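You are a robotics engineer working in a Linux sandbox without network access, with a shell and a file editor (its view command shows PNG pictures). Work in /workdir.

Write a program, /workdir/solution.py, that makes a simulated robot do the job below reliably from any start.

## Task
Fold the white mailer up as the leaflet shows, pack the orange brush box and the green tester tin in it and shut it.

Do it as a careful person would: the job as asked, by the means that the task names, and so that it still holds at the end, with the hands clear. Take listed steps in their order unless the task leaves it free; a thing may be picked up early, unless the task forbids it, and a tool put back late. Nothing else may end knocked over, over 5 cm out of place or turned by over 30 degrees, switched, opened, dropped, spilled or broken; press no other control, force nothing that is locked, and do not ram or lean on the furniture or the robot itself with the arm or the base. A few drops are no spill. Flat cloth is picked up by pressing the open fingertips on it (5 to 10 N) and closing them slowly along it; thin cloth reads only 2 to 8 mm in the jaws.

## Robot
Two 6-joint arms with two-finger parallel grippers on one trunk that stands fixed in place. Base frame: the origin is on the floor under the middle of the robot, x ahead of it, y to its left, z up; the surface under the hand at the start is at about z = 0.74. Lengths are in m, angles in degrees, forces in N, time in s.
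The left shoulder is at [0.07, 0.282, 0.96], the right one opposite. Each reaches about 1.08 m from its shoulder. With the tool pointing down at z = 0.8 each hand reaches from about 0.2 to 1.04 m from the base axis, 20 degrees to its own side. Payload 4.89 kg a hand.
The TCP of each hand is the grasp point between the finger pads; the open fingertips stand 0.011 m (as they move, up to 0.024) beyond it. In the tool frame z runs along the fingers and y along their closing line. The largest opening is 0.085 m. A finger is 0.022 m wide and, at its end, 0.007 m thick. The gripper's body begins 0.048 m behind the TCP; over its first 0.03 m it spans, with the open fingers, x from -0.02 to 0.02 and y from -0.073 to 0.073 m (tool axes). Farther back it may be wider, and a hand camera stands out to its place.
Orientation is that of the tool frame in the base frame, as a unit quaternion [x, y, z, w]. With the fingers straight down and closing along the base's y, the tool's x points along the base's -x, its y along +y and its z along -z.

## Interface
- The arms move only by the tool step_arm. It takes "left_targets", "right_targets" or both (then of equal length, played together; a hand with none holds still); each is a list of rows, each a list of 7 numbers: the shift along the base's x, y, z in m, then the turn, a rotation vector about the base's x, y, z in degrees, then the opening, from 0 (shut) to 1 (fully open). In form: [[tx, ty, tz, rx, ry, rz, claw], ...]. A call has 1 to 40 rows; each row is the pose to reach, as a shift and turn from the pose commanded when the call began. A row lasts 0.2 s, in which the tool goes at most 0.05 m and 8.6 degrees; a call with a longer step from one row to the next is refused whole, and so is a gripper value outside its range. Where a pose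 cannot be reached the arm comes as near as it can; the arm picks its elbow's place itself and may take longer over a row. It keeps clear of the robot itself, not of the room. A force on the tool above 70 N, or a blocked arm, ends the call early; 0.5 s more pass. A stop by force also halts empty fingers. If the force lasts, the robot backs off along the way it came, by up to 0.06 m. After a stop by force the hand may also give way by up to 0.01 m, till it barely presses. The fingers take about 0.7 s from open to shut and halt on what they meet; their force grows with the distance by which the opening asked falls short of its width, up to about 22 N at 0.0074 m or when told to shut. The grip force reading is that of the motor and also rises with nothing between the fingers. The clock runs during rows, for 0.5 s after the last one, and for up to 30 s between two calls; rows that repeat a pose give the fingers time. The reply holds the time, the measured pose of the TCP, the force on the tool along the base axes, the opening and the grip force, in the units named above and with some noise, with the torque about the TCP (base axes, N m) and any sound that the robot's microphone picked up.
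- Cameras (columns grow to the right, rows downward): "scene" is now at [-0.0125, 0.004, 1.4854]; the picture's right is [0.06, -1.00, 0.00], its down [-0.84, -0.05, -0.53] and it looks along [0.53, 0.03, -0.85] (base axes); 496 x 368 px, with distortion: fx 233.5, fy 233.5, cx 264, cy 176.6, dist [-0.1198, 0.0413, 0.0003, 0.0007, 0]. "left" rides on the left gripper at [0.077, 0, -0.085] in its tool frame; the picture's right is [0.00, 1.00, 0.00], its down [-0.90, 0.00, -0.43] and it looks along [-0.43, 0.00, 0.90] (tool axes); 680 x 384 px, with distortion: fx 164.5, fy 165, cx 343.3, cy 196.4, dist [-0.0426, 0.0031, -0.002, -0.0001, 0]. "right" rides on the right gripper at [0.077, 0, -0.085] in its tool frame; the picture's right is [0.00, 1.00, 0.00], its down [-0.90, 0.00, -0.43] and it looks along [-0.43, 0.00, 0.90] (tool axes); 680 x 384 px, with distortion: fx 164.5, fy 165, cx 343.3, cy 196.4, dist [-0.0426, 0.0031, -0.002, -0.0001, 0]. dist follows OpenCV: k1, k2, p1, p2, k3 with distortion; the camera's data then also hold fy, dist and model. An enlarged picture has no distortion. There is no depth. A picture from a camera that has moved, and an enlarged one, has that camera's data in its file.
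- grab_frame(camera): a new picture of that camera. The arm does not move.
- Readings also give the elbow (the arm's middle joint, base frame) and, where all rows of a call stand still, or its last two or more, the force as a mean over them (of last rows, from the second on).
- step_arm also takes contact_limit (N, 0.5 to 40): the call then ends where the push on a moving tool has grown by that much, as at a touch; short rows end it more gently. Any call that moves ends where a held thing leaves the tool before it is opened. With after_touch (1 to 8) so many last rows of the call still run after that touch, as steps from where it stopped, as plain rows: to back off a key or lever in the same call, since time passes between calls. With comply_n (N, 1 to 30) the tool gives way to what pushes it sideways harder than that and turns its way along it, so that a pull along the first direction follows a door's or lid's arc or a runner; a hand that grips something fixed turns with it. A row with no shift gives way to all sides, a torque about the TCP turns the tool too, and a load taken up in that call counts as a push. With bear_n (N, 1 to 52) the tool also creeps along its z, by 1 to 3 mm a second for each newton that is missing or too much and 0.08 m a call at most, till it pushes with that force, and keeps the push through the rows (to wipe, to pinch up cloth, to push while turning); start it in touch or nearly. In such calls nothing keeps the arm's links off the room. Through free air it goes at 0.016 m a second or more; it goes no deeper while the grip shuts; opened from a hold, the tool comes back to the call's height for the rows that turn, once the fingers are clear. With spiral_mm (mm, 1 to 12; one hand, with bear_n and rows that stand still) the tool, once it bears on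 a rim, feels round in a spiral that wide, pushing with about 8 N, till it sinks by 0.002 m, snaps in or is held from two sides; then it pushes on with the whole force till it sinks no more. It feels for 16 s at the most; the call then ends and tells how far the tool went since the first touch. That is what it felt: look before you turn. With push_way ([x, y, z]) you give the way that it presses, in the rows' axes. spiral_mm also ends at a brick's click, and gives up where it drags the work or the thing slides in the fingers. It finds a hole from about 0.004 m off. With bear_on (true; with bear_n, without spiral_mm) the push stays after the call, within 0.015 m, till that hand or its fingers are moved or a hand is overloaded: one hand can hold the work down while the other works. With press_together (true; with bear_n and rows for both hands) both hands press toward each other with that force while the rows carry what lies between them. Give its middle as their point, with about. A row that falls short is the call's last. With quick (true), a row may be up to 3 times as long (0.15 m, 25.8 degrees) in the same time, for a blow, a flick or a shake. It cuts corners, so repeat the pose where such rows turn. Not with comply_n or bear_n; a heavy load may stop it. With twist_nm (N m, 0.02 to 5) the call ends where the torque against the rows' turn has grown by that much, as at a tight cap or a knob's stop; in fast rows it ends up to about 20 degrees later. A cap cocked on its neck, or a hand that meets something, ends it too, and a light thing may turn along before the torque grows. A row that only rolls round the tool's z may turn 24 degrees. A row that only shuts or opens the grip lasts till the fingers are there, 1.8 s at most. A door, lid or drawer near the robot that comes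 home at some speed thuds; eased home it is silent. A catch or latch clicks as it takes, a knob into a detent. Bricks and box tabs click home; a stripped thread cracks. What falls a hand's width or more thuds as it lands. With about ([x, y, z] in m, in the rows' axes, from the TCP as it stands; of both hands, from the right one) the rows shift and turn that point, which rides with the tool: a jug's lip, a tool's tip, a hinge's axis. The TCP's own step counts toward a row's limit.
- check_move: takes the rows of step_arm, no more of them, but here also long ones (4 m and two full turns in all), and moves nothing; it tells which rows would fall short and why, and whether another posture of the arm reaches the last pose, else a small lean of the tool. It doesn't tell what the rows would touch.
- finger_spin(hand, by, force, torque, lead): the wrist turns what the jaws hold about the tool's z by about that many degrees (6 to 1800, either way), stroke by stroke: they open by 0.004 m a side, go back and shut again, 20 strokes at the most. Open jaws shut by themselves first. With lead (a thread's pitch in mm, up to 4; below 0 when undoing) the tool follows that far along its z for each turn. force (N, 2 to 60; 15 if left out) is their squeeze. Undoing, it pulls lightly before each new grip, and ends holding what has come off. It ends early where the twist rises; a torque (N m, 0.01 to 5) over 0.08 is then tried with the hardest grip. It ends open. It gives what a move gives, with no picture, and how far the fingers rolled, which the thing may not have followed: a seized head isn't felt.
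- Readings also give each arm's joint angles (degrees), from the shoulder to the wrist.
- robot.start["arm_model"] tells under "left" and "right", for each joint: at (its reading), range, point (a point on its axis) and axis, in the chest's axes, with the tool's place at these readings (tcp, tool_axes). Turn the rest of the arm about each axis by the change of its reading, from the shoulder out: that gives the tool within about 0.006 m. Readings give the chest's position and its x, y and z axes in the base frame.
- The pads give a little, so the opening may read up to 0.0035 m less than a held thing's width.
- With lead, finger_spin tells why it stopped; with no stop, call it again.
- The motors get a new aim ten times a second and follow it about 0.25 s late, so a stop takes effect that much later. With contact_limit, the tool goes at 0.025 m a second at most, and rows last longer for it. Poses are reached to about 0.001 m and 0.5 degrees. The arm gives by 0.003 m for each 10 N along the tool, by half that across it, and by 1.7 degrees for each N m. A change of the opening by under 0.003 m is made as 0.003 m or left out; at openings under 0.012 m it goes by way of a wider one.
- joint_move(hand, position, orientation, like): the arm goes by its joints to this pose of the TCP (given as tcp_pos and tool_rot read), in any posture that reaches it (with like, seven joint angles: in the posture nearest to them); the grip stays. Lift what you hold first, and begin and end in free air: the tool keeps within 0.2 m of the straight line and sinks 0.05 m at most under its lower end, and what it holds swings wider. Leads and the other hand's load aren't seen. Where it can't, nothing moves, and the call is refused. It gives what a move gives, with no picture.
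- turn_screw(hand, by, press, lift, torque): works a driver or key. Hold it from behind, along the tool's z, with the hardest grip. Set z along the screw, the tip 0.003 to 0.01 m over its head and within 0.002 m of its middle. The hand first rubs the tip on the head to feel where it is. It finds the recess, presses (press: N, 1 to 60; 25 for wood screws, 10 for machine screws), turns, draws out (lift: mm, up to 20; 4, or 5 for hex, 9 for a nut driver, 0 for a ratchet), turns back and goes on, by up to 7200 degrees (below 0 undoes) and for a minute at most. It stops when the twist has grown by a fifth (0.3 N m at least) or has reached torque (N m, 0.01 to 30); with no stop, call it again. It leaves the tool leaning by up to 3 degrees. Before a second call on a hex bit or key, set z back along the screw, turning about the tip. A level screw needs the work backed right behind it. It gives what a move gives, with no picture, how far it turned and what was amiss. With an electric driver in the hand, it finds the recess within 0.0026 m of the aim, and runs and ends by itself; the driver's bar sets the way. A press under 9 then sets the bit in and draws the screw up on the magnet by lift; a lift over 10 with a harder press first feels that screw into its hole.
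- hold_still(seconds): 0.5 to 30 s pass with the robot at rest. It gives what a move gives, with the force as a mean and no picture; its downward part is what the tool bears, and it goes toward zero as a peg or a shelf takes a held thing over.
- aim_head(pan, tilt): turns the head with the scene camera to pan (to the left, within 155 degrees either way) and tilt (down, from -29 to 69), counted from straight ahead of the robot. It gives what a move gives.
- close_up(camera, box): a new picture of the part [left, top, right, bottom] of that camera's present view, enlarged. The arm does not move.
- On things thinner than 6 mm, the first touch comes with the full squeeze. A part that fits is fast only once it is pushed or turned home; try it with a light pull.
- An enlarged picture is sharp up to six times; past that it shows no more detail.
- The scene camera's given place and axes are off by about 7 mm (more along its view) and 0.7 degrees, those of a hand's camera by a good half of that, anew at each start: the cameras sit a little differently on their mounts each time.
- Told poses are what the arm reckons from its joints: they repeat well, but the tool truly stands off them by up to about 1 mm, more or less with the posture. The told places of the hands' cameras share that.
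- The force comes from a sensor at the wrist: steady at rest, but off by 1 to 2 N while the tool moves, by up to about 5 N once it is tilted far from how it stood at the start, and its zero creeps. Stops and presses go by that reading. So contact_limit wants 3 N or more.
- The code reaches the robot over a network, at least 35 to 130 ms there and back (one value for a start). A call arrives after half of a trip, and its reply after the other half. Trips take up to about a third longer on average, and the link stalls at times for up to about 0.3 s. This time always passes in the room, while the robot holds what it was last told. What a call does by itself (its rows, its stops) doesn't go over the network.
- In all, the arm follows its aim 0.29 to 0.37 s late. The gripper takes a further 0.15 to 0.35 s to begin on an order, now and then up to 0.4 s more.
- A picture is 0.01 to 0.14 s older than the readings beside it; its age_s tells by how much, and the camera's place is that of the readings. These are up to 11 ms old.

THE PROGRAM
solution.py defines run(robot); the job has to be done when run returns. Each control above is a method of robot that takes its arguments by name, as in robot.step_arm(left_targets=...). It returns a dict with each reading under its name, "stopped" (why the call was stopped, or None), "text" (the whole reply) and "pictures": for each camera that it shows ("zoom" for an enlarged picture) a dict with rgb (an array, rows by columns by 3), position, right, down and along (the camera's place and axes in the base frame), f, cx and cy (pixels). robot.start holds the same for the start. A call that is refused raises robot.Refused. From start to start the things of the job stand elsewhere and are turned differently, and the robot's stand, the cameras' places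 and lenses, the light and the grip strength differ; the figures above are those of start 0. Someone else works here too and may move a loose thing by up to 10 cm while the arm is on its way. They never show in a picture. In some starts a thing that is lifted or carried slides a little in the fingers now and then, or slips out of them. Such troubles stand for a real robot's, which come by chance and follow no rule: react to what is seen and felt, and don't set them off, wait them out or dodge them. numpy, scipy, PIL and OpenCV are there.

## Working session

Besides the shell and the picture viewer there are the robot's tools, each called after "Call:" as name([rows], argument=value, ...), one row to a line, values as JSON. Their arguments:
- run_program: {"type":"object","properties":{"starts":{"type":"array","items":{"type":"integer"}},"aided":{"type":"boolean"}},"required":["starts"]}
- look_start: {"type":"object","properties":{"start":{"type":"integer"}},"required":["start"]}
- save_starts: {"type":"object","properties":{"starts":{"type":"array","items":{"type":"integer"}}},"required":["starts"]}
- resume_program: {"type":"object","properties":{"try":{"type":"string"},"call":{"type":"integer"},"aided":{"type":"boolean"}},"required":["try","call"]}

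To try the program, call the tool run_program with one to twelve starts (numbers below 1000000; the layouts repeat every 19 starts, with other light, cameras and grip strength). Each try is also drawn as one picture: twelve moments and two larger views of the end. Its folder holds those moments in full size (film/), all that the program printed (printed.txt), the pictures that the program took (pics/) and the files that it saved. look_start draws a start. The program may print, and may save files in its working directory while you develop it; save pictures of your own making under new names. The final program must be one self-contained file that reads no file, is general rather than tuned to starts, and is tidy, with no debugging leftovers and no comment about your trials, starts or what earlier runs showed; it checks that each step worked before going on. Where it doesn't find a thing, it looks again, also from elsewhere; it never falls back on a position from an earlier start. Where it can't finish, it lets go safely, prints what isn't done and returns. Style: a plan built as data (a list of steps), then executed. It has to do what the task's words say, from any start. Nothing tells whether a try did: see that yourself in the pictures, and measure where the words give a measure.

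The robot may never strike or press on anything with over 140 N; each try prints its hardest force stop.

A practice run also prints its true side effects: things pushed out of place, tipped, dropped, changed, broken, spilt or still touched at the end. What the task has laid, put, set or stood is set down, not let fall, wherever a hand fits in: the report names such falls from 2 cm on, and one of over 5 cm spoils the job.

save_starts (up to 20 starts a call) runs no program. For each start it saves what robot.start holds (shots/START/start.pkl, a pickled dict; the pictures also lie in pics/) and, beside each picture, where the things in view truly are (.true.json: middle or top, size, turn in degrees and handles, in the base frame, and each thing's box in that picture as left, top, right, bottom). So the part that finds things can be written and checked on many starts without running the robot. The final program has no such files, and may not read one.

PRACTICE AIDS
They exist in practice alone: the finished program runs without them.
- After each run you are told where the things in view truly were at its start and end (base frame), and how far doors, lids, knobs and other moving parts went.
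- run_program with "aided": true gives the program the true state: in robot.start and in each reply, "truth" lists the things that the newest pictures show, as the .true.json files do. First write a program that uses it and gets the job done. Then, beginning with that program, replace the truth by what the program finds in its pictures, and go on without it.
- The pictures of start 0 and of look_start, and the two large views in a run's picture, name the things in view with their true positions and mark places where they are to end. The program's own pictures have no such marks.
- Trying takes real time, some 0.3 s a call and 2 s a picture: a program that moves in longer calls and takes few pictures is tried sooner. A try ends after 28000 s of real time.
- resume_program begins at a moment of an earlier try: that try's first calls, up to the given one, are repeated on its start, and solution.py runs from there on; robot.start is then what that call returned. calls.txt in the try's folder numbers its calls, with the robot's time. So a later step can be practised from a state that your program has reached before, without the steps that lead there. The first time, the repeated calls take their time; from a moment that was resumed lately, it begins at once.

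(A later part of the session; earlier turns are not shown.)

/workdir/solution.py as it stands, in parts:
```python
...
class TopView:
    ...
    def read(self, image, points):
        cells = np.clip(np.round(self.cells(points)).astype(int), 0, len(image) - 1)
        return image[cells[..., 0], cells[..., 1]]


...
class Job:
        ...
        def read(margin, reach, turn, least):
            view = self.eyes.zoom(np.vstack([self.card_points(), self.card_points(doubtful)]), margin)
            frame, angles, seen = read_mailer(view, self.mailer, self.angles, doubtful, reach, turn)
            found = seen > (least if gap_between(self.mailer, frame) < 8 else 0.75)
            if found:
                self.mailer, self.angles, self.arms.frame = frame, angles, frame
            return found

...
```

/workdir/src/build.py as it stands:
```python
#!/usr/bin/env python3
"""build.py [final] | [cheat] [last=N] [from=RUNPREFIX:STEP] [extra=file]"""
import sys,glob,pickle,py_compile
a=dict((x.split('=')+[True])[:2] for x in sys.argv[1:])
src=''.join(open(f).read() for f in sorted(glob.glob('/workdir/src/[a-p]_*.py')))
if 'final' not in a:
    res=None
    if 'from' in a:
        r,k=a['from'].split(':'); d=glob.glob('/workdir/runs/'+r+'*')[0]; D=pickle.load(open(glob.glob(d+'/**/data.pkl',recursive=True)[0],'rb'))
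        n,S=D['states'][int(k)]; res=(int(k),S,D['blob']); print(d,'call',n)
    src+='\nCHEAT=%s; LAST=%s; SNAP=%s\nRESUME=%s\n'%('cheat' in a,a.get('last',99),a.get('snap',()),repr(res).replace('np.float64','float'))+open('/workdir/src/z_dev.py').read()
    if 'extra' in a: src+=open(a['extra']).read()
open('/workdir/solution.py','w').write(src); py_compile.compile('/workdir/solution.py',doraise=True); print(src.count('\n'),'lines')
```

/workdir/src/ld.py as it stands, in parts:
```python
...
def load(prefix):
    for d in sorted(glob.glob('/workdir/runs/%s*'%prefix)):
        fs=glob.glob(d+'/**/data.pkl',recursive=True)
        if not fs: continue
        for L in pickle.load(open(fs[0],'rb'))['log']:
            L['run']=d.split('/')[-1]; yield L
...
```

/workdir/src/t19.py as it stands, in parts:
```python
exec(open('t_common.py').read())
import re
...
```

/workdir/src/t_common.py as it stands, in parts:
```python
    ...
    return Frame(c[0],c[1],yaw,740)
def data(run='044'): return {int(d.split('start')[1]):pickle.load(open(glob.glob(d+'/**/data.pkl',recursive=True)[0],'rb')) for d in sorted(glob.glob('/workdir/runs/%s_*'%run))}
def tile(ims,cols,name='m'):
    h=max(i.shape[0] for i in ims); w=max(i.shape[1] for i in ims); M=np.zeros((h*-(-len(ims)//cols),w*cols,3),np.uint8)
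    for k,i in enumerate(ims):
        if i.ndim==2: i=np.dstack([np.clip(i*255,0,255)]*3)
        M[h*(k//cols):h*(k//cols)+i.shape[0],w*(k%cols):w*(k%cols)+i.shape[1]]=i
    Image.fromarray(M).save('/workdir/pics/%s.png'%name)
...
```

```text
truly, parts that move: white mailer left lid wing turns from 90 (shut) to 0 (open) degrees: -0 at the start, -0.1 to 158.5 on the way, 93.3 at the end; white mailer left back ear turns from 90 (shut) to 0 (open) degrees: 0 at the start, -1.3 to 147.1 on the way, 89.5 at the end; white mailer right lid wing turns from 90 (shut) to 0 (open) degrees: 0 at the start, 0 to 154.1 on the way, 90.6 at the end; white mailer left inner wall turns from 90 (shut) to 0 (open) degrees: -0 at the start, -0 to 100.4 on the way, 90.7 at the end; white mailer left wall top turns from 90 (shut) to 0 (open) degrees: -0 at the start, -0 to 103.2 on the way, 88.5 at the end; white mailer left outer wall turns from 90 (shut) to 0 (open) degrees: 0 at the start, 0 to 90.5 on the way, 89.5 at the end; white mailer lid turns from 90 (shut) to 0 (open) degrees: -0 at the start, -5 to 91.1 on the way, 91.1 at the end; white mailer right back ear turns from 90 (shut) to 0 (open) degrees: 0 at the start, -4.3 to 144.2 on the way, 89.5 at the end
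The mailer is folded, packed and shut.

start 103: the program ran to its end; ended at 945 s after 381 calls; force stops 0; side effects: none; picture: runs/067_start103/film.png
truly, at the start (base frame, m): white mailer middle [0.486, 0.039, 0.741], turned -63.0 degrees; orange brush box middle [0.637, -0.29, 0.748], turned -149.0 degrees; white mailer inside top [0.489, 0.041, 0.742], turned -63.0 degrees; green tester tin middle [0.591, 0.227, 0.75], turned -11.0 degrees; grey outer cup middle [0.625, -0.435, 0.772], turned -90.0 degrees; white cup liner middle [0.535, -0.43, 0.769], turned -90.0 degrees; white mailer left back ear middle [0.507, 0.17, 0.741], turned to 0.0 degrees (shut 90.0, open 0.0); white mailer left lid wing middle [0.585, 0.2, 0.741], turned to -0.0 degrees (shut 90.0, open 0.0); white mailer left outer wall middle [0.434, 0.14, 0.741], turned to 0.0 degrees (shut 90.0, open 0.0); white mailer left wall top middle [0.421, 0.166, 0.741], turned to 0.0 degrees (shut 90.0, open 0.0); white mailer back wall middle [0.557, 0.076, 0.741], turned to -0.0 degrees (shut 90.0, open 0.0); white mailer left inner wall middle [0.407, 0.191, 0.741], turned to 0.0 degrees (shut 90.0, open 0.0); white mailer lid middle [0.628, 0.112, 0.741], turned to -0.0 degrees (shut 90.0, open 0.0); black cup collar middle [0.675, -0.53, 0.748], turned 90.0 degrees; white mailer tuck flap middle [0.696, 0.147, 0.741], turned to 0.0 degrees (shut 90.0, open 0.0); white mailer right inner wall middle [0.564, -0.113, 0.741], turned to -0.0 degrees (shut 90.0, open 0.0)
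truly, at the end (base frame, m): white mailer middle [0.481, 0.002, 0.741], turned -92.0 degrees; green tester tin middle [0.501, 0.0, 0.75], turned 18.0 degrees; green strainer middle [0.445, -0.435, 0.751], turned -90.0 degrees; white cup liner middle [0.535, -0.43, 0.769], turned -90.0 degrees; yellow cup lid middle [0.455, -0.51, 0.758], turned -90.0 degrees; needle spring middle [0.45, -0.585, 0.758], turned -90.0 degrees; grey outer cup middle [0.625, -0.435, 0.772], turned -90.0 degrees; paint needle middle [0.45, -0.635, 0.775], turned -90.0 degrees; parts block middle [0.45, -0.64, 0.748], turned -90.0 degrees; black cup collar middle [0.675, -0.53, 0.748], turned 90.0 degrees; white mailer left wall top middle [0.484, 0.085, 0.795], turned to 88.7 degrees (shut 90.0, open 0.0); white mailer right wall top middle [0.478, -0.082, 0.795], turned to 88.7 degrees (shut 90.0, open 0.0); white mailer left front ear middle [0.453, 0.086, 0.767], turned to 89.5 degrees (shut 90.0, open 0.0); white mailer left outer wall middle [0.484, 0.088, 0.768], turned to 89.5 degrees (shut 90.0, open 0.0); white mailer right outer wall middle [0.478, -0.084, 0.768], turned to 89.5 degrees (shut 90.0, open 0.0); white mailer right front ear middle [0.448, -0.081, 0.767], turned to 89.5 degrees (shut 90.0, open 0.0)
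truly, parts that move: white mailer left back ear turns from 90 (shut) to 0 (open) degrees: 0 at the start, -1.3 to 144.7 on the way, 89.5 at the end; white mailer left lid wing turns from 90 (shut) to 0 (open) degrees: -0 at the start, -0.2 to 154 on the way, 90.6 at the end; white mailer left outer wall turns from 90 (shut) to 0 (open) degrees: 0 at the start, 0 to 90.5 on the way, 89.5 at the end; white mailer left wall top turns from 90 (shut) to 0 (open) degrees: 0 at the start, 0 to 103.3 on the way, 88.7 at the end; white mailer back wall turns from 90 (shut) to 0 (open) degrees: -0 at the start, -0 to 96.1 on the way, 90.8 at the end; white mailer left inner wall turns from 90 (shut) to 0 (open) degrees: 0 at the start, 0 to 100.1 on the way, 90.5 at the end; white mailer lid turns from 90 (shut) to 0 (open) degrees: -0 at the start, -5.4 to 91.2 on the way, 91.2 at the end; white mailer tuck flap turns from 90 (shut) to 0 (open) degrees: 0 at the start, 0 to 107.8 on the way, 88.3 at the end
The mailer is folded, packed and shut.

start 104: the program ran to its end; ended at 999 s after 395 calls; force stops 0; side effects: none; picture: runs/067_start104/film.png
truly, at the start (base frame, m): white mailer middle [0.524, -0.075, 0.741], turned 7.0 degrees; orange brush box middle [0.597, -0.255, 0.748], turned 13.0 degrees; white mailer inside top [0.523, -0.071, 0.742], turned 7.0 degrees; green tester tin middle [0.658, 0.156, 0.748], turned 120.0 degrees; grey outer cup middle [0.575, -0.485, 0.772], turned -90.0 degrees; white mailer tuck flap middle [0.495, 0.159, 0.741], turned to -0.0 degrees (shut 90.0, open 0.0); white cup liner middle [0.485, -0.48, 0.769], turned -90.0 degrees; white mailer lid middle [0.504, 0.084, 0.741], turned to -0.0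 degrees (shut 90.0, open 0.0); black cup collar middle [0.625, -0.58, 0.748], turned 90.0 degrees; white mailer right lid wing middle [0.601, 0.097, 0.741], turned to 0.0 degrees (shut 90.0, open 0.0); white mailer right front ear middle [0.639, -0.14, 0.741], turned to -0.0 degrees (shut 90.0, open 0.0); white mailer front wall middle [0.534, -0.155, 0.741], turned to 0.0 degrees (shut 90.0, open 0.0); white mailer left lid wing middle [0.407, 0.073, 0.741], turned to 0.0 degrees (shut 90.0, open 0.0); white mailer back wall middle [0.514, 0.005, 0.741], turned to -0.0 degrees (shut 90.0, open 0.0); mailer leaflet middle [0.83, -0.062, 0.873], turned -87.0 degrees; white mailer right back ear middle [0.62, 0.016, 0.741], turned to 0.0 degrees (shut 90.0, open 0.0)
truly, at the end (base frame, m): white mailer middle [0.486, 0.001, 0.741], turned -88.0 degrees; orange brush box middle [0.459, -0.001, 0.75], turned 92.0 degrees; white mailer inside top [0.49, 0.001, 0.742], turned -88.0 degrees; green tester tin middle [0.508, 0.001, 0.75], turned 91.0 degrees; white cup liner middle [0.485, -0.48, 0.769], turned -90.0 degrees; green strainer middle [0.395, -0.485, 0.751], turned -90.0 degrees; yellow cup lid middle [0.405, -0.56, 0.758], turned -90.0 degrees; grey outer cup middle [0.575, -0.485, 0.772], turned -90.0 degrees; needle spring middle [0.4, -0.635, 0.758], turned -90.0 degrees; paint needle middle [0.4, -0.685, 0.775], turned -90.0 degrees; black cup collar middle [0.625, -0.58, 0.748], turned 90.0 degrees; parts block middle [0.4, -0.69, 0.748], turned -90.0 degrees; white mailer left wall top middle [0.483, 0.085, 0.795], turned to 87.8 degrees (shut 90.0, open 0.0); white mailer right wall top middle [0.488, -0.083, 0.795], turned to 88.8 degrees (shut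 90.0, open 0.0); white mailer left front ear middle [0.453, 0.083, 0.767], turned to 89.5 degrees (shut 90.0, open 0.0); white mailer right front ear middle [0.458, -0.084, 0.767], turned to 89.5 degrees (shut 90.0, open 0.0)
truly, parts that move: white mailer tuck flap turns from 90 (shut) to 0 (open) degrees: -0 at the start, -0 to 109.7 on the way, 88.5 at the end; white mailer lid turns from 90 (shut) to 0 (open) degrees: -0 at the start, -4.9 to 91 on the way, 91 at the end; white mailer right lid wing turns from 90 (shut) to 0 (open) degrees: 0 at the start, 0 to 153.7 on the way, 90.5 at the end; white mailer right front ear turns from 90 (shut) to 0 (open) degrees: -0 at the start, -23.6 to 150.1 on the way, 89.5 at the end; white mailer front wall turns from 90 (shut) to 0 (open) degrees: 0 at the start, 0 to 147.5 on the way, 89.3 at the end; white mailer left lid wing turns from 90 (shut) to 0 (open) degrees: 0 at the start, -0.2 to 155.6 on the way, 91.6 at the end; white mailer back wall turns from 90 (shut) to 0 (open) degrees: -0 at the start, -0 to 96.1 on the way, 91.1 at the end; white mailer right back ear turns from 90 (shut) to 0 (open) degrees: 0 at the start, -1.3 to 144.9 on the way, 89.5 at the end
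The mailer is folded, packed and shut.

start 105: the program ran to its end; ended at 968 s after 397 calls; force stops 0; side effects: none; picture: runs/067_start105/film.png
truly, at the start (base frame, m): white mailer middle [0.457, -0.077, 0.741], turned -59.0 degrees; orange brush box middle [0.461, -0.319, 0.748], turned 108.0 degrees; white mailer inside top [0.46, -0.075, 0.742], turned -59.0 degrees; green tester tin middle [0.585, 0.169, 0.748], turned -2.0 degrees; white mailer left lid wing middle [0.545, 0.09, 0.741], turned to 0.0 degrees (shut 90.0, open 0.0); white mailer left back ear middle [0.469, 0.055, 0.741], turned to 0.0 degrees (shut 90.0, open 0.0); white mailer lid middle [0.594, 0.005, 0.741], turned to -0.0 degrees (shut 90.0, open 0.0); white mailer tuck flap middle [0.659, 0.045, 0.741], turned to -0.0 degrees (shut 90.0, open 0.0); white mailer back wall middle [0.526, -0.036, 0.741], turned to -0.0 degrees (shut 90.0, open 0.0); white mailer left outer wall middle [0.398, 0.019, 0.741], turned to -0.0 degrees (shut 90.0, open 0.0); white mailer left wall top middle [0.383, 0.044, 0.741], turned to 0.0 degrees (shut 90.0, open 0.0); white mailer left inner wall middle [0.368, 0.069, 0.741], turned to 0.0 degrees (shut 90.0, open 0.0); grey outer cup middle [0.575, -0.435, 0.772], turned -90.0 degrees; white mailer right lid wing middle [0.646, -0.077, 0.741], turned to 0.0 degrees (shut 90.0, open 0.0); mailer leaflet middle [0.838, 0.058, 0.873], turned -98.0 degrees; white cup liner middle [0.485, -0.43, 0.769], turned -90.0 degrees
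truly, at the end (base frame, m): white mailer middle [0.469, 0.001, 0.741], turned -90.0 degrees; orange brush box middle [0.442, 0.0, 0.75], turned 90.0 degrees; green tester tin middle [0.491, 0.0, 0.75], turned 28.0 degrees; white cup liner middle [0.485, -0.43, 0.769], turned -90.0 degrees; green strainer middle [0.395, -0.435, 0.751], turned -90.0 degrees; yellow cup lid middle [0.405, -0.51, 0.758], turned -90.0 degrees; grey outer cup middle [0.575, -0.435, 0.772], turned -90.0 degrees; needle spring middle [0.4, -0.585, 0.758], turned -90.0 degrees; paint needle middle [0.4, -0.635, 0.775], turned -90.0 degrees; parts block middle [0.4, -0.64, 0.748], turned -90.0 degrees; black cup collar middle [0.625, -0.53, 0.748], turned 90.0 degrees; white mailer left wall top middle [0.469, 0.085, 0.795], turned to 88.9 degrees (shut 90.0, open 0.0); white mailer right wall top middle [0.469, -0.082, 0.795], turned to 87.8 degrees (shut 90.0, open 0.0); white mailer left outer wall middle [0.469, 0.087, 0.768], turned to 89.5 degrees (shut 90.0, open 0.0); white mailer left front ear middle [0.439, 0.085, 0.767], turned to 89.5 degrees (shut 90.0, open 0.0); white mailer right outer wall middle [0.469, -0.085, 0.768], turned to 89.5 degrees (shut 90.0, open 0.0)
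truly, parts that move: white mailer left lid wing turns from 90 (shut) to 0 (open) degrees: 0 at the start, -0.3 to 154.7 on the way, 90.6 at the end; white mailer left back ear turns from 90 (shut) to 0 (open) degrees: 0 at the start, -1.3 to 144.6 on the way, 89.5 at the end; white mailer lid turns from 90 (shut) to 0 (open) degrees: -0 at the start, -4.9 to 90.4 on the way, 90.4 at the end; white mailer tuck flap turns from 90 (shut) to 0 (open) degrees: -0 at the start, -0 to 109.3 on the way, 89.2 at the end; white mailer back wall turns from 90 (shut) to 0 (open) degrees: -0 at the start, -0 to 96.2 on the way, 91.1 at the end; white mailer left outer wall turns from 90 (shut) to 0 (open) degrees: -0 at the start, -0 to 90.4 on the way, 89.5 at the end; white mailer left wall top turns from 90 (shut) to 0 (open) degrees: 0 at the start, 0 to 103.3 on the way, 88.9 at the end; white mailer left inner wall turns from 90 (shut) to 0 (open) degrees: 0 at the start, 0 to 104.9 on the way, 90.3 at the end
The mailer is folded, packed and shut.

start 106: the program ran to its end; ended at 960 s after 381 calls; force stops 0; side effects: none; picture: runs/067_start106/film.png
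truly, at the start (base frame, m): white mailer middle [0.477, 0.063, 0.741], turned -64.0 degrees; orange brush box middle [0.573, -0.271, 0.748], turned -122.0 degrees; white mailer inside top [0.48, 0.064, 0.742], turned -64.0 degrees; green tester tin middle [0.663, 0.217, 0.75], turned 125.0 degrees; white mailer left lid wing middle [0.58, 0.221, 0.741], turned to 0.0 degrees (shut 90.0, open 0.0); white mailer left back ear middle [0.502, 0.193, 0.741], turned to 0.0 degrees (shut 90.0, open 0.0); white mailer lid middle [0.621, 0.132, 0.741], turned to -0.0 degrees (shut 90.0, open 0.0); white mailer tuck flap middle [0.689, 0.165, 0.741], turned to -0.0 degrees (shut 90.0, open 0.0); white mailer back wall middle [0.549, 0.098, 0.741], turned to -0.0 degrees (shut 90.0, open 0.0); grey outer cup middle [0.625, -0.385, 0.772], turned -90.0 degrees; white mailer right inner wall middle [0.551, -0.092, 0.741], turned to -0.0 degrees (shut 90.0, open 0.0); white mailer left outer wall middle [0.428, 0.165, 0.741], turned to 0.0 degrees (shut 90.0, open 0.0); white mailer left wall top middle [0.415, 0.191, 0.741], turned to -0.0 degrees (shut 90.0, open 0.0); white cup liner middle [0.535, -0.38, 0.769], turned -90.0 degrees; white mailer left inner wall middle [0.403, 0.217, 0.741], turned to -0.0 degrees (shut 90.0, open 0.0); white mailer right wall top middle [0.538, -0.066, 0.741], turned to -0.0 degrees (shut 90.0, open 0.0)
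truly, at the end (base frame, m): white mailer middle [0.482, 0.002, 0.741], turned -88.0 degrees; green tester tin middle [0.503, 0.003, 0.75], turned 156.0 degrees; yellow cup lid middle [0.455, -0.46, 0.758], turned -90.0 degrees; green strainer middle [0.445, -0.385, 0.751], turned -90.0 degrees; white cup liner middle [0.535, -0.38, 0.769], turned -90.0 degrees; needle spring middle [0.45, -0.535, 0.758], turned -90.0 degrees; paint needle middle [0.45, -0.585, 0.775], turned -90.0 degrees; parts block middle [0.45, -0.59, 0.748], turned -90.0 degrees; grey outer cup middle [0.625, -0.385, 0.772], turned -90.0 degrees; black cup collar middle [0.675, -0.48, 0.748], turned 90.0 degrees; white mailer left wall top middle [0.48, 0.086, 0.795], turned to 88.4 degrees (shut 90.0, open 0.0); white mailer right wall top middle [0.485, -0.082, 0.795], turned to 88.8 degrees (shut 90.0, open 0.0); white mailer left outer wall middle [0.48, 0.088, 0.768], turned to 89.5 degrees (shut 90.0, open 0.0); white mailer left front ear middle [0.45, 0.085, 0.767], turned to 89.5 degrees (shut 90.0, open 0.0); white mailer left inner wall middle [0.48, 0.083, 0.769], turned to 90.9 degrees (shut 90.0, open 0.0); white mailer left lid wing middle [0.48, 0.079, 0.773], turned to 89.9 degrees (shut 90.0, open 0.0)
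truly, parts that move: white mailer left lid wing turns from 90 (shut) to 0 (open) degrees: 0 at the start, -0.1 to 152.7 on the way, 89.9 at the end; white mailer left back ear turns from 90 (shut) to 0 (open) degrees: 0 at the start, -1.3 to 142 on the way, 89.5 at the end; white mailer lid turns from 90 (shut) to 0 (open) degrees: -0 at the start, -5.2 to 91.4 on the way, 91.4 at the end; white mailer tuck flap turns from 90 (shut) to 0 (open) degrees: -0 at the start, -0 to 111.5 on the way, 88.1 at the end; white mailer back wall turns from 90 (shut) to 0 (open) degrees: -0 at the start, -0 to 95.8 on the way, 90.8 at the end; white mailer right inner wall turns from 90 (shut) to 0 (open) degrees: -0 at the start, -0 to 93.6 on the way, 90.5 at the end; white mailer left outer wall turns from 90 (shut) to 0 (open) degrees: 0 at the start, 0 to 90.4 on the way, 89.5 at the end; white mailer left wall top turns from 90 (shut) to 0 (open) degrees: -0 at the start, -0 to 103.1 on the way, 88.4 at the end
The mailer is folded, packed and shut.

start 107: the program ran to its end; ended at 993 s after 398 calls; force stops 0; side effects: none; picture: runs/067_start107/film.png
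truly, at the start (base frame, m): white mailer middle [0.436, 0.13, 0.741], turned -57.0 degrees; orange brush box middle [0.52, -0.254, 0.748], turned -14.0 degrees; white mailer inside top [0.439, 0.133, 0.742], turned -57.0 degrees; green tester tin middle [0.631, 0.26, 0.75], turned -58.0 degrees; white mailer right inner wall middle [0.528, -0.013, 0.741], turned to 0.0 degrees (shut 90.0, open 0.0); white mailer right wall top middle [0.513, 0.011, 0.741], turned to 0.0 degrees (shut 90.0, open 0.0); white mailer right front ear middle [0.427, -0.002, 0.741], turned to -0.0 degrees (shut 90.0, open 0.0); white cup liner middle [0.485, -0.38, 0.769], turned -90.0 degrees; grey outer cup middle [0.575, -0.385, 0.772], turned -90.0 degrees; white mailer right outer wall middle [0.497, 0.035, 0.741], turned to -0.0 degrees (shut 90.0, open 0.0); mailer leaflet middle [0.808, -0.057, 0.873], turned -96.0 degrees; white mailer left lid wing middle [0.519, 0.3, 0.741], turned to 0.0 degrees (shut 90.0, open 0.0); white mailer right back ear middle [0.56, 0.083, 0.741], turned to 0.0 degrees (shut 90.0, open 0.0); white mailer left back ear middle [0.444, 0.263, 0.741], turned to 0.0 degrees (shut 90.0, open 0.0); green strainer middle [0.395, -0.385, 0.751], turned -90.0 degrees; white mailer tuck flap middle [0.634, 0.258, 0.741], turned to -0.0 degrees (shut 90.0, open 0.0)
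truly, at the end (base frame, m): green tester tin middle [0.469, 0.001, 0.75], turned -30.0 degrees; white cup liner middle [0.485, -0.38, 0.769], turned -90.0 degrees; yellow cup lid middle [0.405, -0.46, 0.758], turned -90.0 degrees; green strainer middle [0.395, -0.385, 0.751], turned -90.0 degrees; needle spring middle [0.4, -0.535, 0.758], turned -90.0 degrees; grey outer cup middle [0.575, -0.385, 0.772], turned -90.0 degrees; paint needle middle [0.4, -0.585, 0.775], turned -90.0 degrees; parts block middle [0.4, -0.59, 0.748], turned -90.0 degrees; black cup collar middle [0.625, -0.48, 0.748], turned 90.0 degrees; white mailer right wall top middle [0.445, -0.084, 0.795], turned to 88.6 degrees (shut 90.0, open 0.0); white mailer left wall top middle [0.45, 0.084, 0.795], turned to 88.3 degrees (shut 90.0, open 0.0); white mailer right outer wall middle [0.445, -0.086, 0.768], turned to 89.5 degrees (shut 90.0, open 0.0); white mailer left outer wall middle [0.45, 0.086, 0.768], turned to 89.5 degrees (shut 90.0, open 0.0); white mailer left front ear middle [0.419, 0.084, 0.767], turned to 89.5 degrees (shut 90.0, open 0.0); white mailer right front ear middle [0.415, -0.083, 0.767], turned to 89.5 degrees (shut 90.0, open 0.0); white mailer right inner wall middle [0.445, -0.081, 0.769], turned to 90.7 degrees (shut 90.0, open 0.0)
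truly, parts that move: white mailer right inner wall turns from 90 (shut) to 0 (open) degrees: 0 at the start, 0 to 104.7 on the way, 90.7 at the end; white mailer right wall top turns from 90 (shut) to 0 (open) degrees: 0 at the start, -0.5 to 103.3 on the way, 88.6 at the end; white mailer right front ear turns from 90 (shut) to 0 (open) degrees: -0 at the start, -17.9 to 151.1 on the way, 89.5 at the end; white mailer right outer wall turns from 90 (shut) to 0 (open) degrees: -0 at the start, -0 to 90.4 on the way, 89.5 at the end; white mailer left lid wing turns from 90 (shut) to 0 (open) degrees: 0 at the start, 0 to 155.3 on the way, 91.4 at the end; white mailer right back ear turns from 90 (shut) to 0 (open) degrees: 0 at the start, -4.4 to 145.8 on the way, 89.5 at the end; white mailer left back ear turns from 90 (shut) to 0 (open) degrees: 0 at the start, -1.3 to 143 on the way, 89.5 at the end; white mailer tuck flap turns from 90 (shut) to 0 (open) degrees: -0 at the start, -0 to 108.2 on the way, 88.8 at the end
The mailer is folded, packed and shut.

start 108: the program ran to its end; ended at 1007 s after 408 calls; force stops 0; side effects: none; picture: runs/067_start108/film.png
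truly, at the start (base frame, m): white mailer middle [0.478, -0.006, 0.741], turned -56.0 degrees; orange brush box middle [0.63, -0.277, 0.748], turned 50.0 degrees; white mailer inside top [0.482, -0.004, 0.742], turned -56.0 degrees; green tester tin middle [0.417, 0.246, 0.748], turned -82.0 degrees; white mailer left lid wing middle [0.558, 0.165, 0.741], turned to 0.0 degrees (shut 90.0, open 0.0); grey outer cup middle [0.575, -0.435, 0.772], turned -90.0 degrees; white mailer right inner wall middle [0.574, -0.148, 0.741], turned to 0.0 degrees (shut 90.0, open 0.0); mailer leaflet middle [0.825, -0.048, 0.873], turned -93.0 degrees; white mailer tuck flap middle [0.674, 0.126, 0.741], turned to -0.0 degrees (shut 90.0, open 0.0); white mailer left back ear middle [0.484, 0.126, 0.741], turned to 0.0 degrees (shut 90.0, open 0.0); white mailer right wall top middle [0.558, -0.124, 0.741], turned to 0.0 degrees (shut 90.0, open 0.0); white mailer lid middle [0.611, 0.083, 0.741], turned to -0.0 degrees (shut 90.0, open 0.0); white cup liner middle [0.485, -0.43, 0.769], turned -90.0 degrees; white mailer right outer wall middle [0.542, -0.1, 0.741], turned to -0.0 degrees (shut 90.0, open 0.0); white mailer right back ear middle [0.604, -0.051, 0.741], turned to 0.0 degrees (shut 90.0, open 0.0); white mailer back wall middle [0.545, 0.039, 0.741], turned to -0.0 degrees (shut 90.0, open 0.0)
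truly, at the end (base frame, m): white mailer middle [0.459, 0.0, 0.741], turned -88.0 degrees; orange brush box middle [0.43, -0.001, 0.75], turned 91.0 degrees; green tester tin middle [0.481, 0.0, 0.75], turned -50.0 degrees; white cup liner middle [0.485, -0.43, 0.769], turned -90.0 degrees; green strainer middle [0.395, -0.435, 0.751], turned -90.0 degrees; yellow cup lid middle [0.405, -0.51, 0.758], turned -90.0 degrees; grey outer cup middle [0.575, -0.435, 0.772], turned -90.0 degrees; needle spring middle [0.4, -0.585, 0.758], turned -90.0 degrees; paint needle middle [0.4, -0.635, 0.775], turned -90.0 degrees; parts block middle [0.4, -0.64, 0.748], turned -90.0 degrees; black cup collar middle [0.625, -0.53, 0.748], turned 90.0 degrees; white mailer left wall top middle [0.456, 0.084, 0.795], turned to 88.3 degrees (shut 90.0, open 0.0); white mailer right wall top middle [0.461, -0.084, 0.795], turned to 88.2 degrees (shut 90.0, open 0.0); white mailer left outer wall middle [0.456, 0.086, 0.768], turned to 89.5 degrees (shut 90.0, open 0.0); white mailer right outer wall middle [0.462, -0.086, 0.768], turned to 89.5 degrees (shut 90.0, open 0.0); white mailer right front ear middle [0.431, -0.085, 0.767], turned to 89.5 degrees (shut 90.0, open 0.0)
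truly, parts that move: white mailer left lid wing turns from 90 (shut) to 0 (open) degrees: 0 at the start, 0 to 153.5 on the way, 90 at the end; white mailer right inner wall turns from 90 (shut) to 0 (open) degrees: 0 at the start, 0 to 91.9 on the way, 91.1 at the end; white mailer tuck flap turns from 90 (shut) to 0 (open) degrees: -0 at the start, -0 to 109.2 on the way, 88.4 at the end; white mailer left back ear turns from 90 (shut) to 0 (open) degrees: 0 at the start, -1.3 to 144.6 on the way, 89.5 at the end; white mailer right wall top turns from 90 (shut) to 0 (open) degrees: 0 at the start, -0.5 to 103.4 on the way, 88.2 at the end; white mailer lid turns from 90 (shut) to 0 (open) degrees: -0 at the start, -5 to 91.2 on the way, 91.2 at the end; white mailer right outer wall turns from 90 (shut) to 0 (open) degrees: -0 at the start, -0.1 to 90.4 on the way, 89.5 at the end; white mailer right back ear turns from 90 (shut) to 0 (open) degrees: 0 at the start, -4.2 to 143.5 on the way, 89.5 at the end
raise the front wall: the green tester tin has been moved
The mailer is folded, packed and shut.

start 109: the program ran to its end; ended at 1000 s after 399 calls; force stops 0; side effects: none; picture: runs/067_start109/film.png
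truly, at the start (base frame, m): white mailer middle [0.595, 0.035, 0.741], turned -44.0 degrees; orange brush box middle [0.851, -0.245, 0.748], turned 8.0 degrees; white mailer inside top [0.598, 0.038, 0.742], turned -44.0 degrees; green tester tin middle [0.581, 0.211, 0.75], turned 63.0 degrees; white mailer left lid wing middle [0.636, 0.219, 0.741], turned to 0.0 degrees (shut 90.0, open 0.0); white mailer left back ear middle [0.572, 0.166, 0.741], turned to -0.0 degrees (shut 90.0, open 0.0); white mailer left inner wall middle [0.471, 0.154, 0.741], turned to -0.0 degrees (shut 90.0, open 0.0); white mailer left wall top middle [0.492, 0.134, 0.741], turned to -0.0 degrees (shut 90.0, open 0.0); white mailer left outer wall middle [0.513, 0.114, 0.741], turned to 0.0 degrees (shut 90.0, open 0.0); white mailer right front ear middle [0.617, -0.095, 0.741], turned to -0.0 degrees (shut 90.0, open 0.0); white mailer right inner wall middle [0.718, -0.083, 0.741], turned to -0.0 degrees (shut 90.0, open 0.0); white mailer lid middle [0.706, 0.151, 0.741], turned to 0.0 degrees (shut 90.0, open 0.0); white mailer back wall middle [0.651, 0.093, 0.741], turned to -0.0 degrees (shut 90.0, open 0.0); white mailer right wall top middle [0.697, -0.063, 0.741], turned to -0.0 degrees (shut 90.0, open 0.0); white mailer tuck flap middle [0.758, 0.206, 0.741], turned to -0.0 degrees (shut 90.0, open 0.0); white mailer right outer wall middle [0.676, -0.043, 0.741], turned to 0.0 degrees (shut 90.0, open 0.0)
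truly, at the end (base frame, m): white mailer middle [0.558, 0.034, 0.741], turned -91.0 degrees; white mailer inside top [0.562, 0.034, 0.742], turned -91.0 degrees; green tester tin middle [0.58, 0.034, 0.75], turned 92.0 degrees; white mailer left wall top middle [0.56, 0.118, 0.795], turned to 88.4 degrees (shut 90.0, open 0.0); white mailer left front ear middle [0.53, 0.118, 0.767], turned to 89.5 degrees (shut 90.0, open 0.0); white mailer left outer wall middle [0.56, 0.12, 0.768], turned to 89.5 degrees (shut 90.0, open 0.0); white mailer left lid wing middle [0.559, 0.111, 0.774], turned to 90.5 degrees (shut 90.0, open 0.0); white mailer left inner wall middle [0.56, 0.115, 0.769], turned to 90.8 degrees (shut 90.0, open 0.0); light switch rocker middle [0.697, 0.626, 1.193], turned to 7.0 degrees (shut -7.0, open 7.0); white mailer right wall top middle [0.556, -0.05, 0.795], turned to 88.4 degrees (shut 90.0, open 0.0); white mailer right front ear middle [0.526, -0.049, 0.767], turned to 89.5 degrees (shut 90.0, open 0.0); white mailer right outer wall middle [0.556, -0.052, 0.768], turned to 89.5 degrees (shut 90.0, open 0.0)
truly, parts that move: white mailer left lid wing turns from 90 (shut) to 0 (open) degrees: 0 at the start, 0 to 153.8 on the way, 90.5 at the end; white mailer left back ear turns from 90 (shut) to 0 (open) degrees: -0 at the start, -4.1 to 143.3 on the way, 89.5 at the end; white mailer left inner wall turns from 90 (shut) to 0 (open) degrees: -0 at the start, -0 to 104.6 on the way, 90.8 at the end; white mailer left wall top turns from 90 (shut) to 0 (open) degrees: -0 at the start, -0.3 to 102.7 on the way, 88.4 at the end; white mailer left outer wall turns from 90 (shut) to 0 (open) degrees: 0 at the start, 0 to 90.4 on the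 way, 89.5 at the end; white mailer right front ear turns from 90 (shut) to 0 (open) degrees: -0 at the start, -12.8 to 152.2 on the way, 89.5 at the end; white mailer right inner wall turns from 90 (shut) to 0 (open) degrees: -0 at the start, -0 to 92.8 on the way, 90.8 at the end; white mailer lid turns from 90 (shut) to 0 (open) degrees: 0 at the start, -5.1 to 89.5 on the way, 89.5 at the end
raise the front wall: the orange brush box has been moved
The mailer is folded, packed and shut.

start 110: the program ran to its end; ended at 1080 s after 424 calls; force stops 0; side effects: none; picture: runs/067_start110/film.png
truly, at the start (base frame, m): white mailer middle [0.334, 0.035, 0.741], turned -64.0 degrees; orange brush box middle [0.507, -0.184, 0.748], turned 86.0 degrees; white mailer inside top [0.338, 0.037, 0.742], turned -64.0 degrees; green tester tin middle [0.337, 0.3, 0.748], turned 174.0 degrees; mailer leaflet middle [0.717, -0.016, 0.873], turned -94.0 degrees; grey outer cup middle [0.475, -0.385, 0.772], turned -90.0 degrees; white mailer right lid wing middle [0.522, 0.02, 0.741], turned to 0.0 degrees (shut 90.0, open 0.0); white mailer right inner wall middle [0.41, -0.118, 0.741], turned to 0.0 degrees (shut 90.0, open 0.0); white mailer right back ear middle [0.452, -0.025, 0.741], turned to 0.0 degrees (shut 90.0, open 0.0); white mailer right wall top middle [0.398, -0.092, 0.741], turned to 0.0 degrees (shut 90.0, open 0.0); black cup collar middle [0.525, -0.48, 0.748], turned 90.0 degrees; white mailer tuck flap middle [0.546, 0.14, 0.741], turned to -0.0 degrees (shut 90.0, open 0.0); white cup liner middle [0.385, -0.38, 0.769], turned -90.0 degrees; white mailer right outer wall middle [0.385, -0.066, 0.741], turned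 to -0.0 degrees (shut 90.0, open 0.0); white mailer left lid wing middle [0.436, 0.194, 0.741], turned to 0.0 degrees (shut 90.0, open 0.0); spray gun leaflet middle [0.694, -0.59, 0.873], turned -90.0 degrees
truly, at the end (base frame, m): white mailer middle [0.491, 0.193, 0.741], turned -89.0 degrees; green tester tin middle [0.513, 0.192, 0.75], turned -153.0 degrees; white cup liner middle [0.385, -0.38, 0.769], turned -90.0 degrees; grey outer cup middle [0.475, -0.385, 0.772], turned -90.0 degrees; white mailer left wall top middle [0.489, 0.277, 0.795], turned to 88.7 degrees (shut 90.0, open 0.0); yellow cup lid middle [0.305, -0.46, 0.758], turned -90.0 degrees; black cup collar middle [0.525, -0.48, 0.748], turned 90.0 degrees; white mailer left outer wall middle [0.489, 0.279, 0.768], turned to 89.5 degrees (shut 90.0, open 0.0); white mailer left lid wing middle [0.488, 0.27, 0.774], turned to 92.2 degrees (shut 90.0, open 0.0); white mailer left inner wall middle [0.489, 0.274, 0.769], turned to 90.6 degrees (shut 90.0, open 0.0); green strainer middle [0.295, -0.385, 0.751], turned -90.0 degrees; needle spring middle [0.3, -0.535, 0.758], turned -90.0 degrees; paint needle middle [0.3, -0.585, 0.775], turned -90.0 degrees; white mailer lid middle [0.491, 0.193, 0.794], turned to 90.2 degrees (shut 90.0, open 0.0); parts block middle [0.3, -0.59, 0.748], turned -90.0 degrees; white mailer tuck flap middle [0.439, 0.192, 0.768], turned to 89.3 degrees (shut 90.0, open 0.0)
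truly, parts that move: white mailer right lid wing turns from 90 (shut) to 0 (open) degrees: 0 at the start, 0 to 152.4 on the way, 89.2 at the end; white mailer right inner wall turns from 90 (shut) to 0 (open) degrees: 0 at the start, 0 to 105 on the way, 90.6 at the end; white mailer right back ear turns from 90 (shut) to 0 (open) degrees: 0 at the start, -4.4 to 146.5 on the way, 89.5 at the end; white mailer right wall top turns from 90 (shut) to 0 (open) degrees: 0 at the start, -0.3 to 102 on the way, 88.6 at the end; white mailer tuck flap turns from 90 (shut) to 0 (open) degrees: -0 at the start, -0 to 110.7 on the way, 89.3 at the end; white mailer right outer wall turns from 90 (shut) to 0 (open) degrees: -0 at the start, -0 to 90.4 on the way, 89.5 at the end; white mailer left lid wing turns from 90 (shut) to 0 (open) degrees: 0 at the start, -0.1 to 156.6 on the way, 92.2 at the end; white mailer left back ear turns from 90 (shut) to 0 (open) degrees: 0 at the start, -1.3 to 147 on the way, 89.5 at the end
raise the front wall: the green tester tin does not come to stand where it should
The mailer is folded, packed and shut.

start 111: the program ran to its end; ended at 991 s after 402 calls; force stops 0; side effects: none; picture: runs/067_start111/film.png
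truly, at the start (base frame, m): white mailer middle [0.363, -0.134, 0.741], turned -117.0 degrees; orange brush box middle [0.584, -0.397, 0.748], turned 39.0 degrees; white mailer inside top [0.367, -0.136, 0.742], turned -117.0 degrees; green tester tin middle [0.561, 0.061, 0.748], turned -142.0 degrees; mailer leaflet middle [0.754, -0.081, 0.873], turned -86.0 degrees; grey outer cup middle [0.475, -0.535, 0.772], turned -90.0 degrees; white cup liner middle [0.385, -0.53, 0.769], turned -90.0 degrees; white mailer left inner wall middle [0.442, 0.018, 0.741], turned to 0.0 degrees (shut 90.0, open 0.0); white mailer left lid wing middle [0.551, -0.122, 0.741], turned to 0.0 degrees (shut 90.0, open 0.0); white mailer left back ear middle [0.482, -0.075, 0.741], turned to 0.0 degrees (shut 90.0, open 0.0); white mailer left wall top middle [0.429, -0.007, 0.741], turned to 0.0 degrees (shut 90.0, open 0.0); black cup collar middle [0.525, -0.63, 0.748], turned 90.0 degrees; green strainer middle [0.295, -0.535, 0.751], turned -90.0 degrees; white mailer left outer wall middle [0.415, -0.033, 0.741], turned to -0.0 degrees (shut 90.0, open 0.0); yellow cup lid middle [0.305, -0.61, 0.758], turned -90.0 degrees; white mailer right lid wing middle [0.462, -0.295, 0.741], turned to 0.0 degrees (shut 90.0, open 0.0)
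truly, at the end (base frame, m): white mailer middle [0.432, 0.041, 0.741], turned -90.0 degrees; white mailer inside top [0.436, 0.041, 0.742], turned -90.0 degrees; green tester tin middle [0.454, 0.041, 0.75], turned -169.0 degrees; white cup liner middle [0.385, -0.53, 0.769], turned -90.0 degrees; grey outer cup middle [0.475, -0.535, 0.772], turned -90.0 degrees; green strainer middle [0.295, -0.535, 0.751], turned -90.0 degrees; yellow cup lid middle [0.305, -0.61, 0.758], turned -90.0 degrees; black cup collar middle [0.525, -0.63, 0.748], turned 90.0 degrees; white mailer left wall top middle [0.431, 0.125, 0.795], turned to 88.7 degrees (shut 90.0, open 0.0); white mailer left outer wall middle [0.431, 0.127, 0.768], turned to 89.5 degrees (shut 90.0, open 0.0); white mailer left front ear middle [0.401, 0.125, 0.767], turned to 89.5 degrees (shut 90.0, open 0.0); needle spring middle [0.3, -0.685, 0.758], turned -90.0 degrees; white mailer left inner wall middle [0.431, 0.122, 0.769], turned to 90.5 degrees (shut 90.0, open 0.0); white mailer left lid wing middle [0.43, 0.119, 0.773], turned to 89.5 degrees (shut 90.0, open 0.0); white mailer left back ear middle [0.461, 0.125, 0.766], turned to 89.5 degrees (shut 90.0, open 0.0); paint needle middle [0.3, -0.735, 0.775], turned -90.0 degrees
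truly, parts that move: white mailer left inner wall turns from 90 (shut) to 0 (open) degrees: 0 at the start, 0 to 94.2 on the way, 90.5 at the end; white mailer left lid wing turns from 90 (shut) to 0 (open) degrees: 0 at the start, -0.2 to 152.3 on the way, 89.5 at the end; white mailer left back ear turns from 90 (shut) to 0 (open) degrees: 0 at the start, -1.3 to 145.1 on the way, 89.5 at the end; white mailer left wall top turns from 90 (shut) to 0 (open) degrees: 0 at the start, 0 to 102.4 on the way, 88.7 at the end; white mailer left outer wall turns from 90 (shut) to 0 (open) degrees: -0 at the start, -0 to 90.3 on the way, 89.5 at the end; white mailer right lid wing turns from 90 (shut) to 0 (open) degrees: 0 at the start, 0 to 151.3 on the way, 89 at the end; white mailer right back ear turns from 90 (shut) to 0 (open) degrees: 0 at the start, -4.6 to 144 on the way, 89.5 at the end; white mailer right inner wall turns from 90 (shut) to 0 (open) degrees: 0 at the start, 0 to 103.4 on the way, 90.9 at the end
raise the front wall: the green tester tin has been moved
The mailer is folded, packed and shut.
```

```bash
cd /workdir/src; cp ../solution.py /workdir/dev/final_067.py; cat > t36.py <<'E'
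# inside view after packing | last side view, for each try of a batch
import sys,glob
exec(open('t_common.py').read())
ims=[]
for d in sorted(glob.glob('/workdir/runs/%s_*'%sys.argv[1])):
    fs=sorted(glob.glob(d+'/pics/*_right.png'),key=lambda f:int(f.split('/')[-1].split('_')[0])); meta=[json.load(open(f[:-4]+'.json')) for f in fs]
    side=np.array(meta[-1]['along']); inside=[f for f,m in zip(fs,meta) if np.dot(m['along'],side)<0.98][-1]
    for f,box in ((inside,(200,70,480,330)),(fs[-1],(290,50,500,245))):
        im=cv2.resize(np.array(Image.open(f).convert('RGB').crop(box)),(260,240),interpolation=cv2.INTER_CUBIC)
        cv2.putText(im,d.split('start')[1],(4,18),0,.6,(255,255,0),2); ims.append(im)
tile(ims,6)
E
python3 t36.py 067; head -3 ../runs/067_start101/calls.txt; grep -il thud ../runs/067_*/*.txt
```

```text
1 2.2 s step_arm
2 4.4 s step_arm
3 5.5 s aim_head
```

View /workdir/pics/m.png

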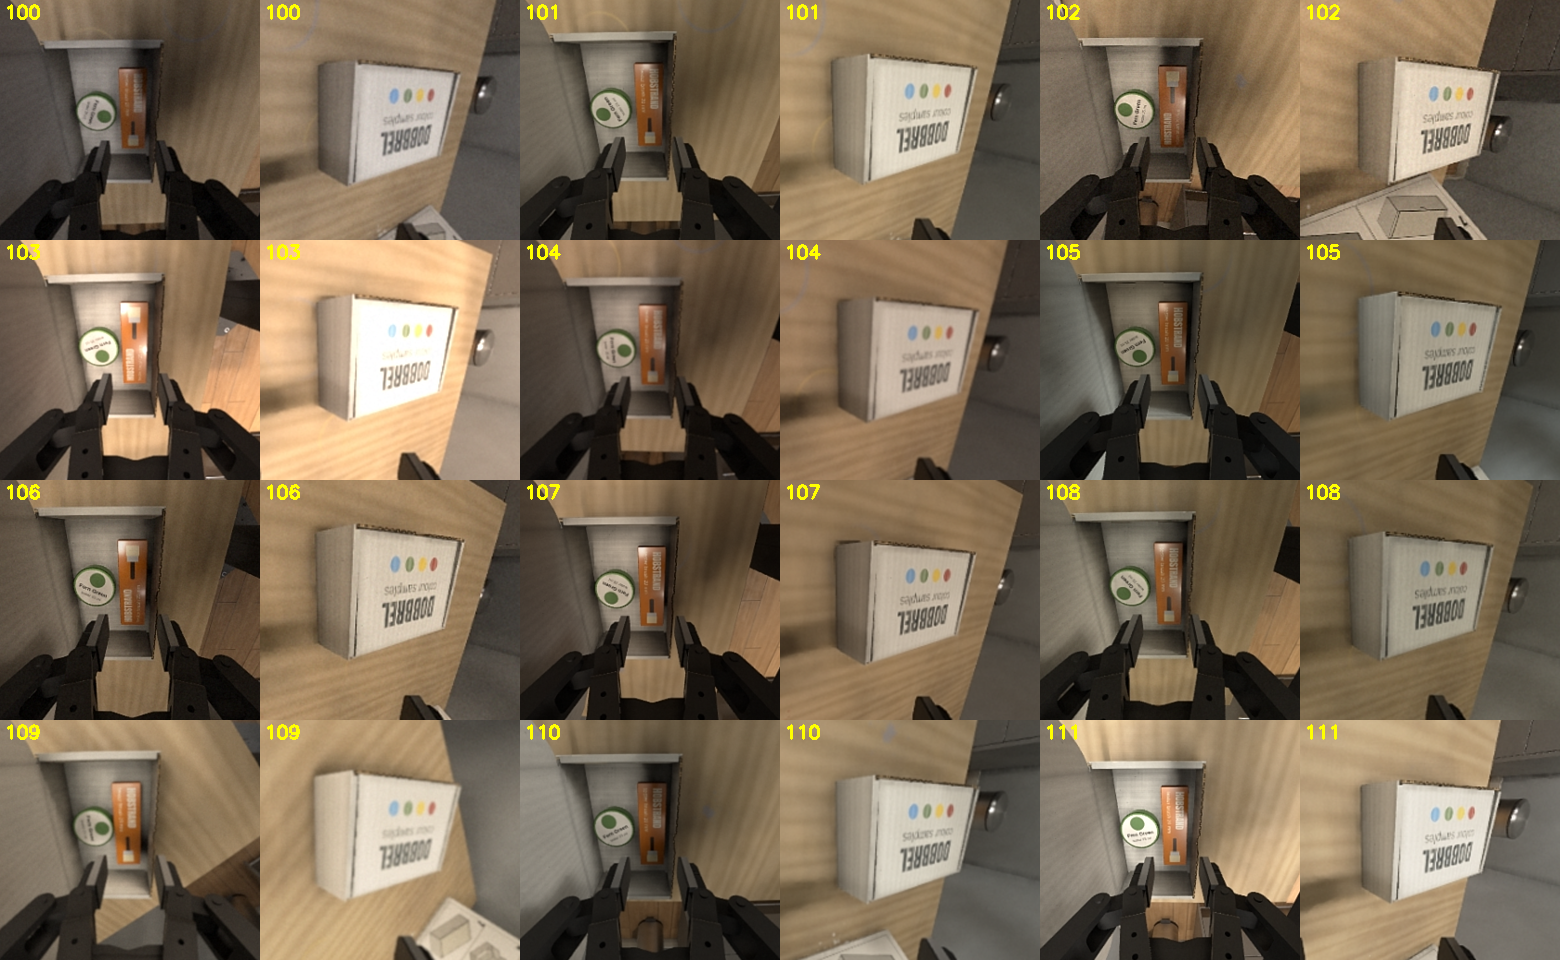

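```bash
cd /workdir/src; ./build.py last=2
```

```text
2028 lines
```

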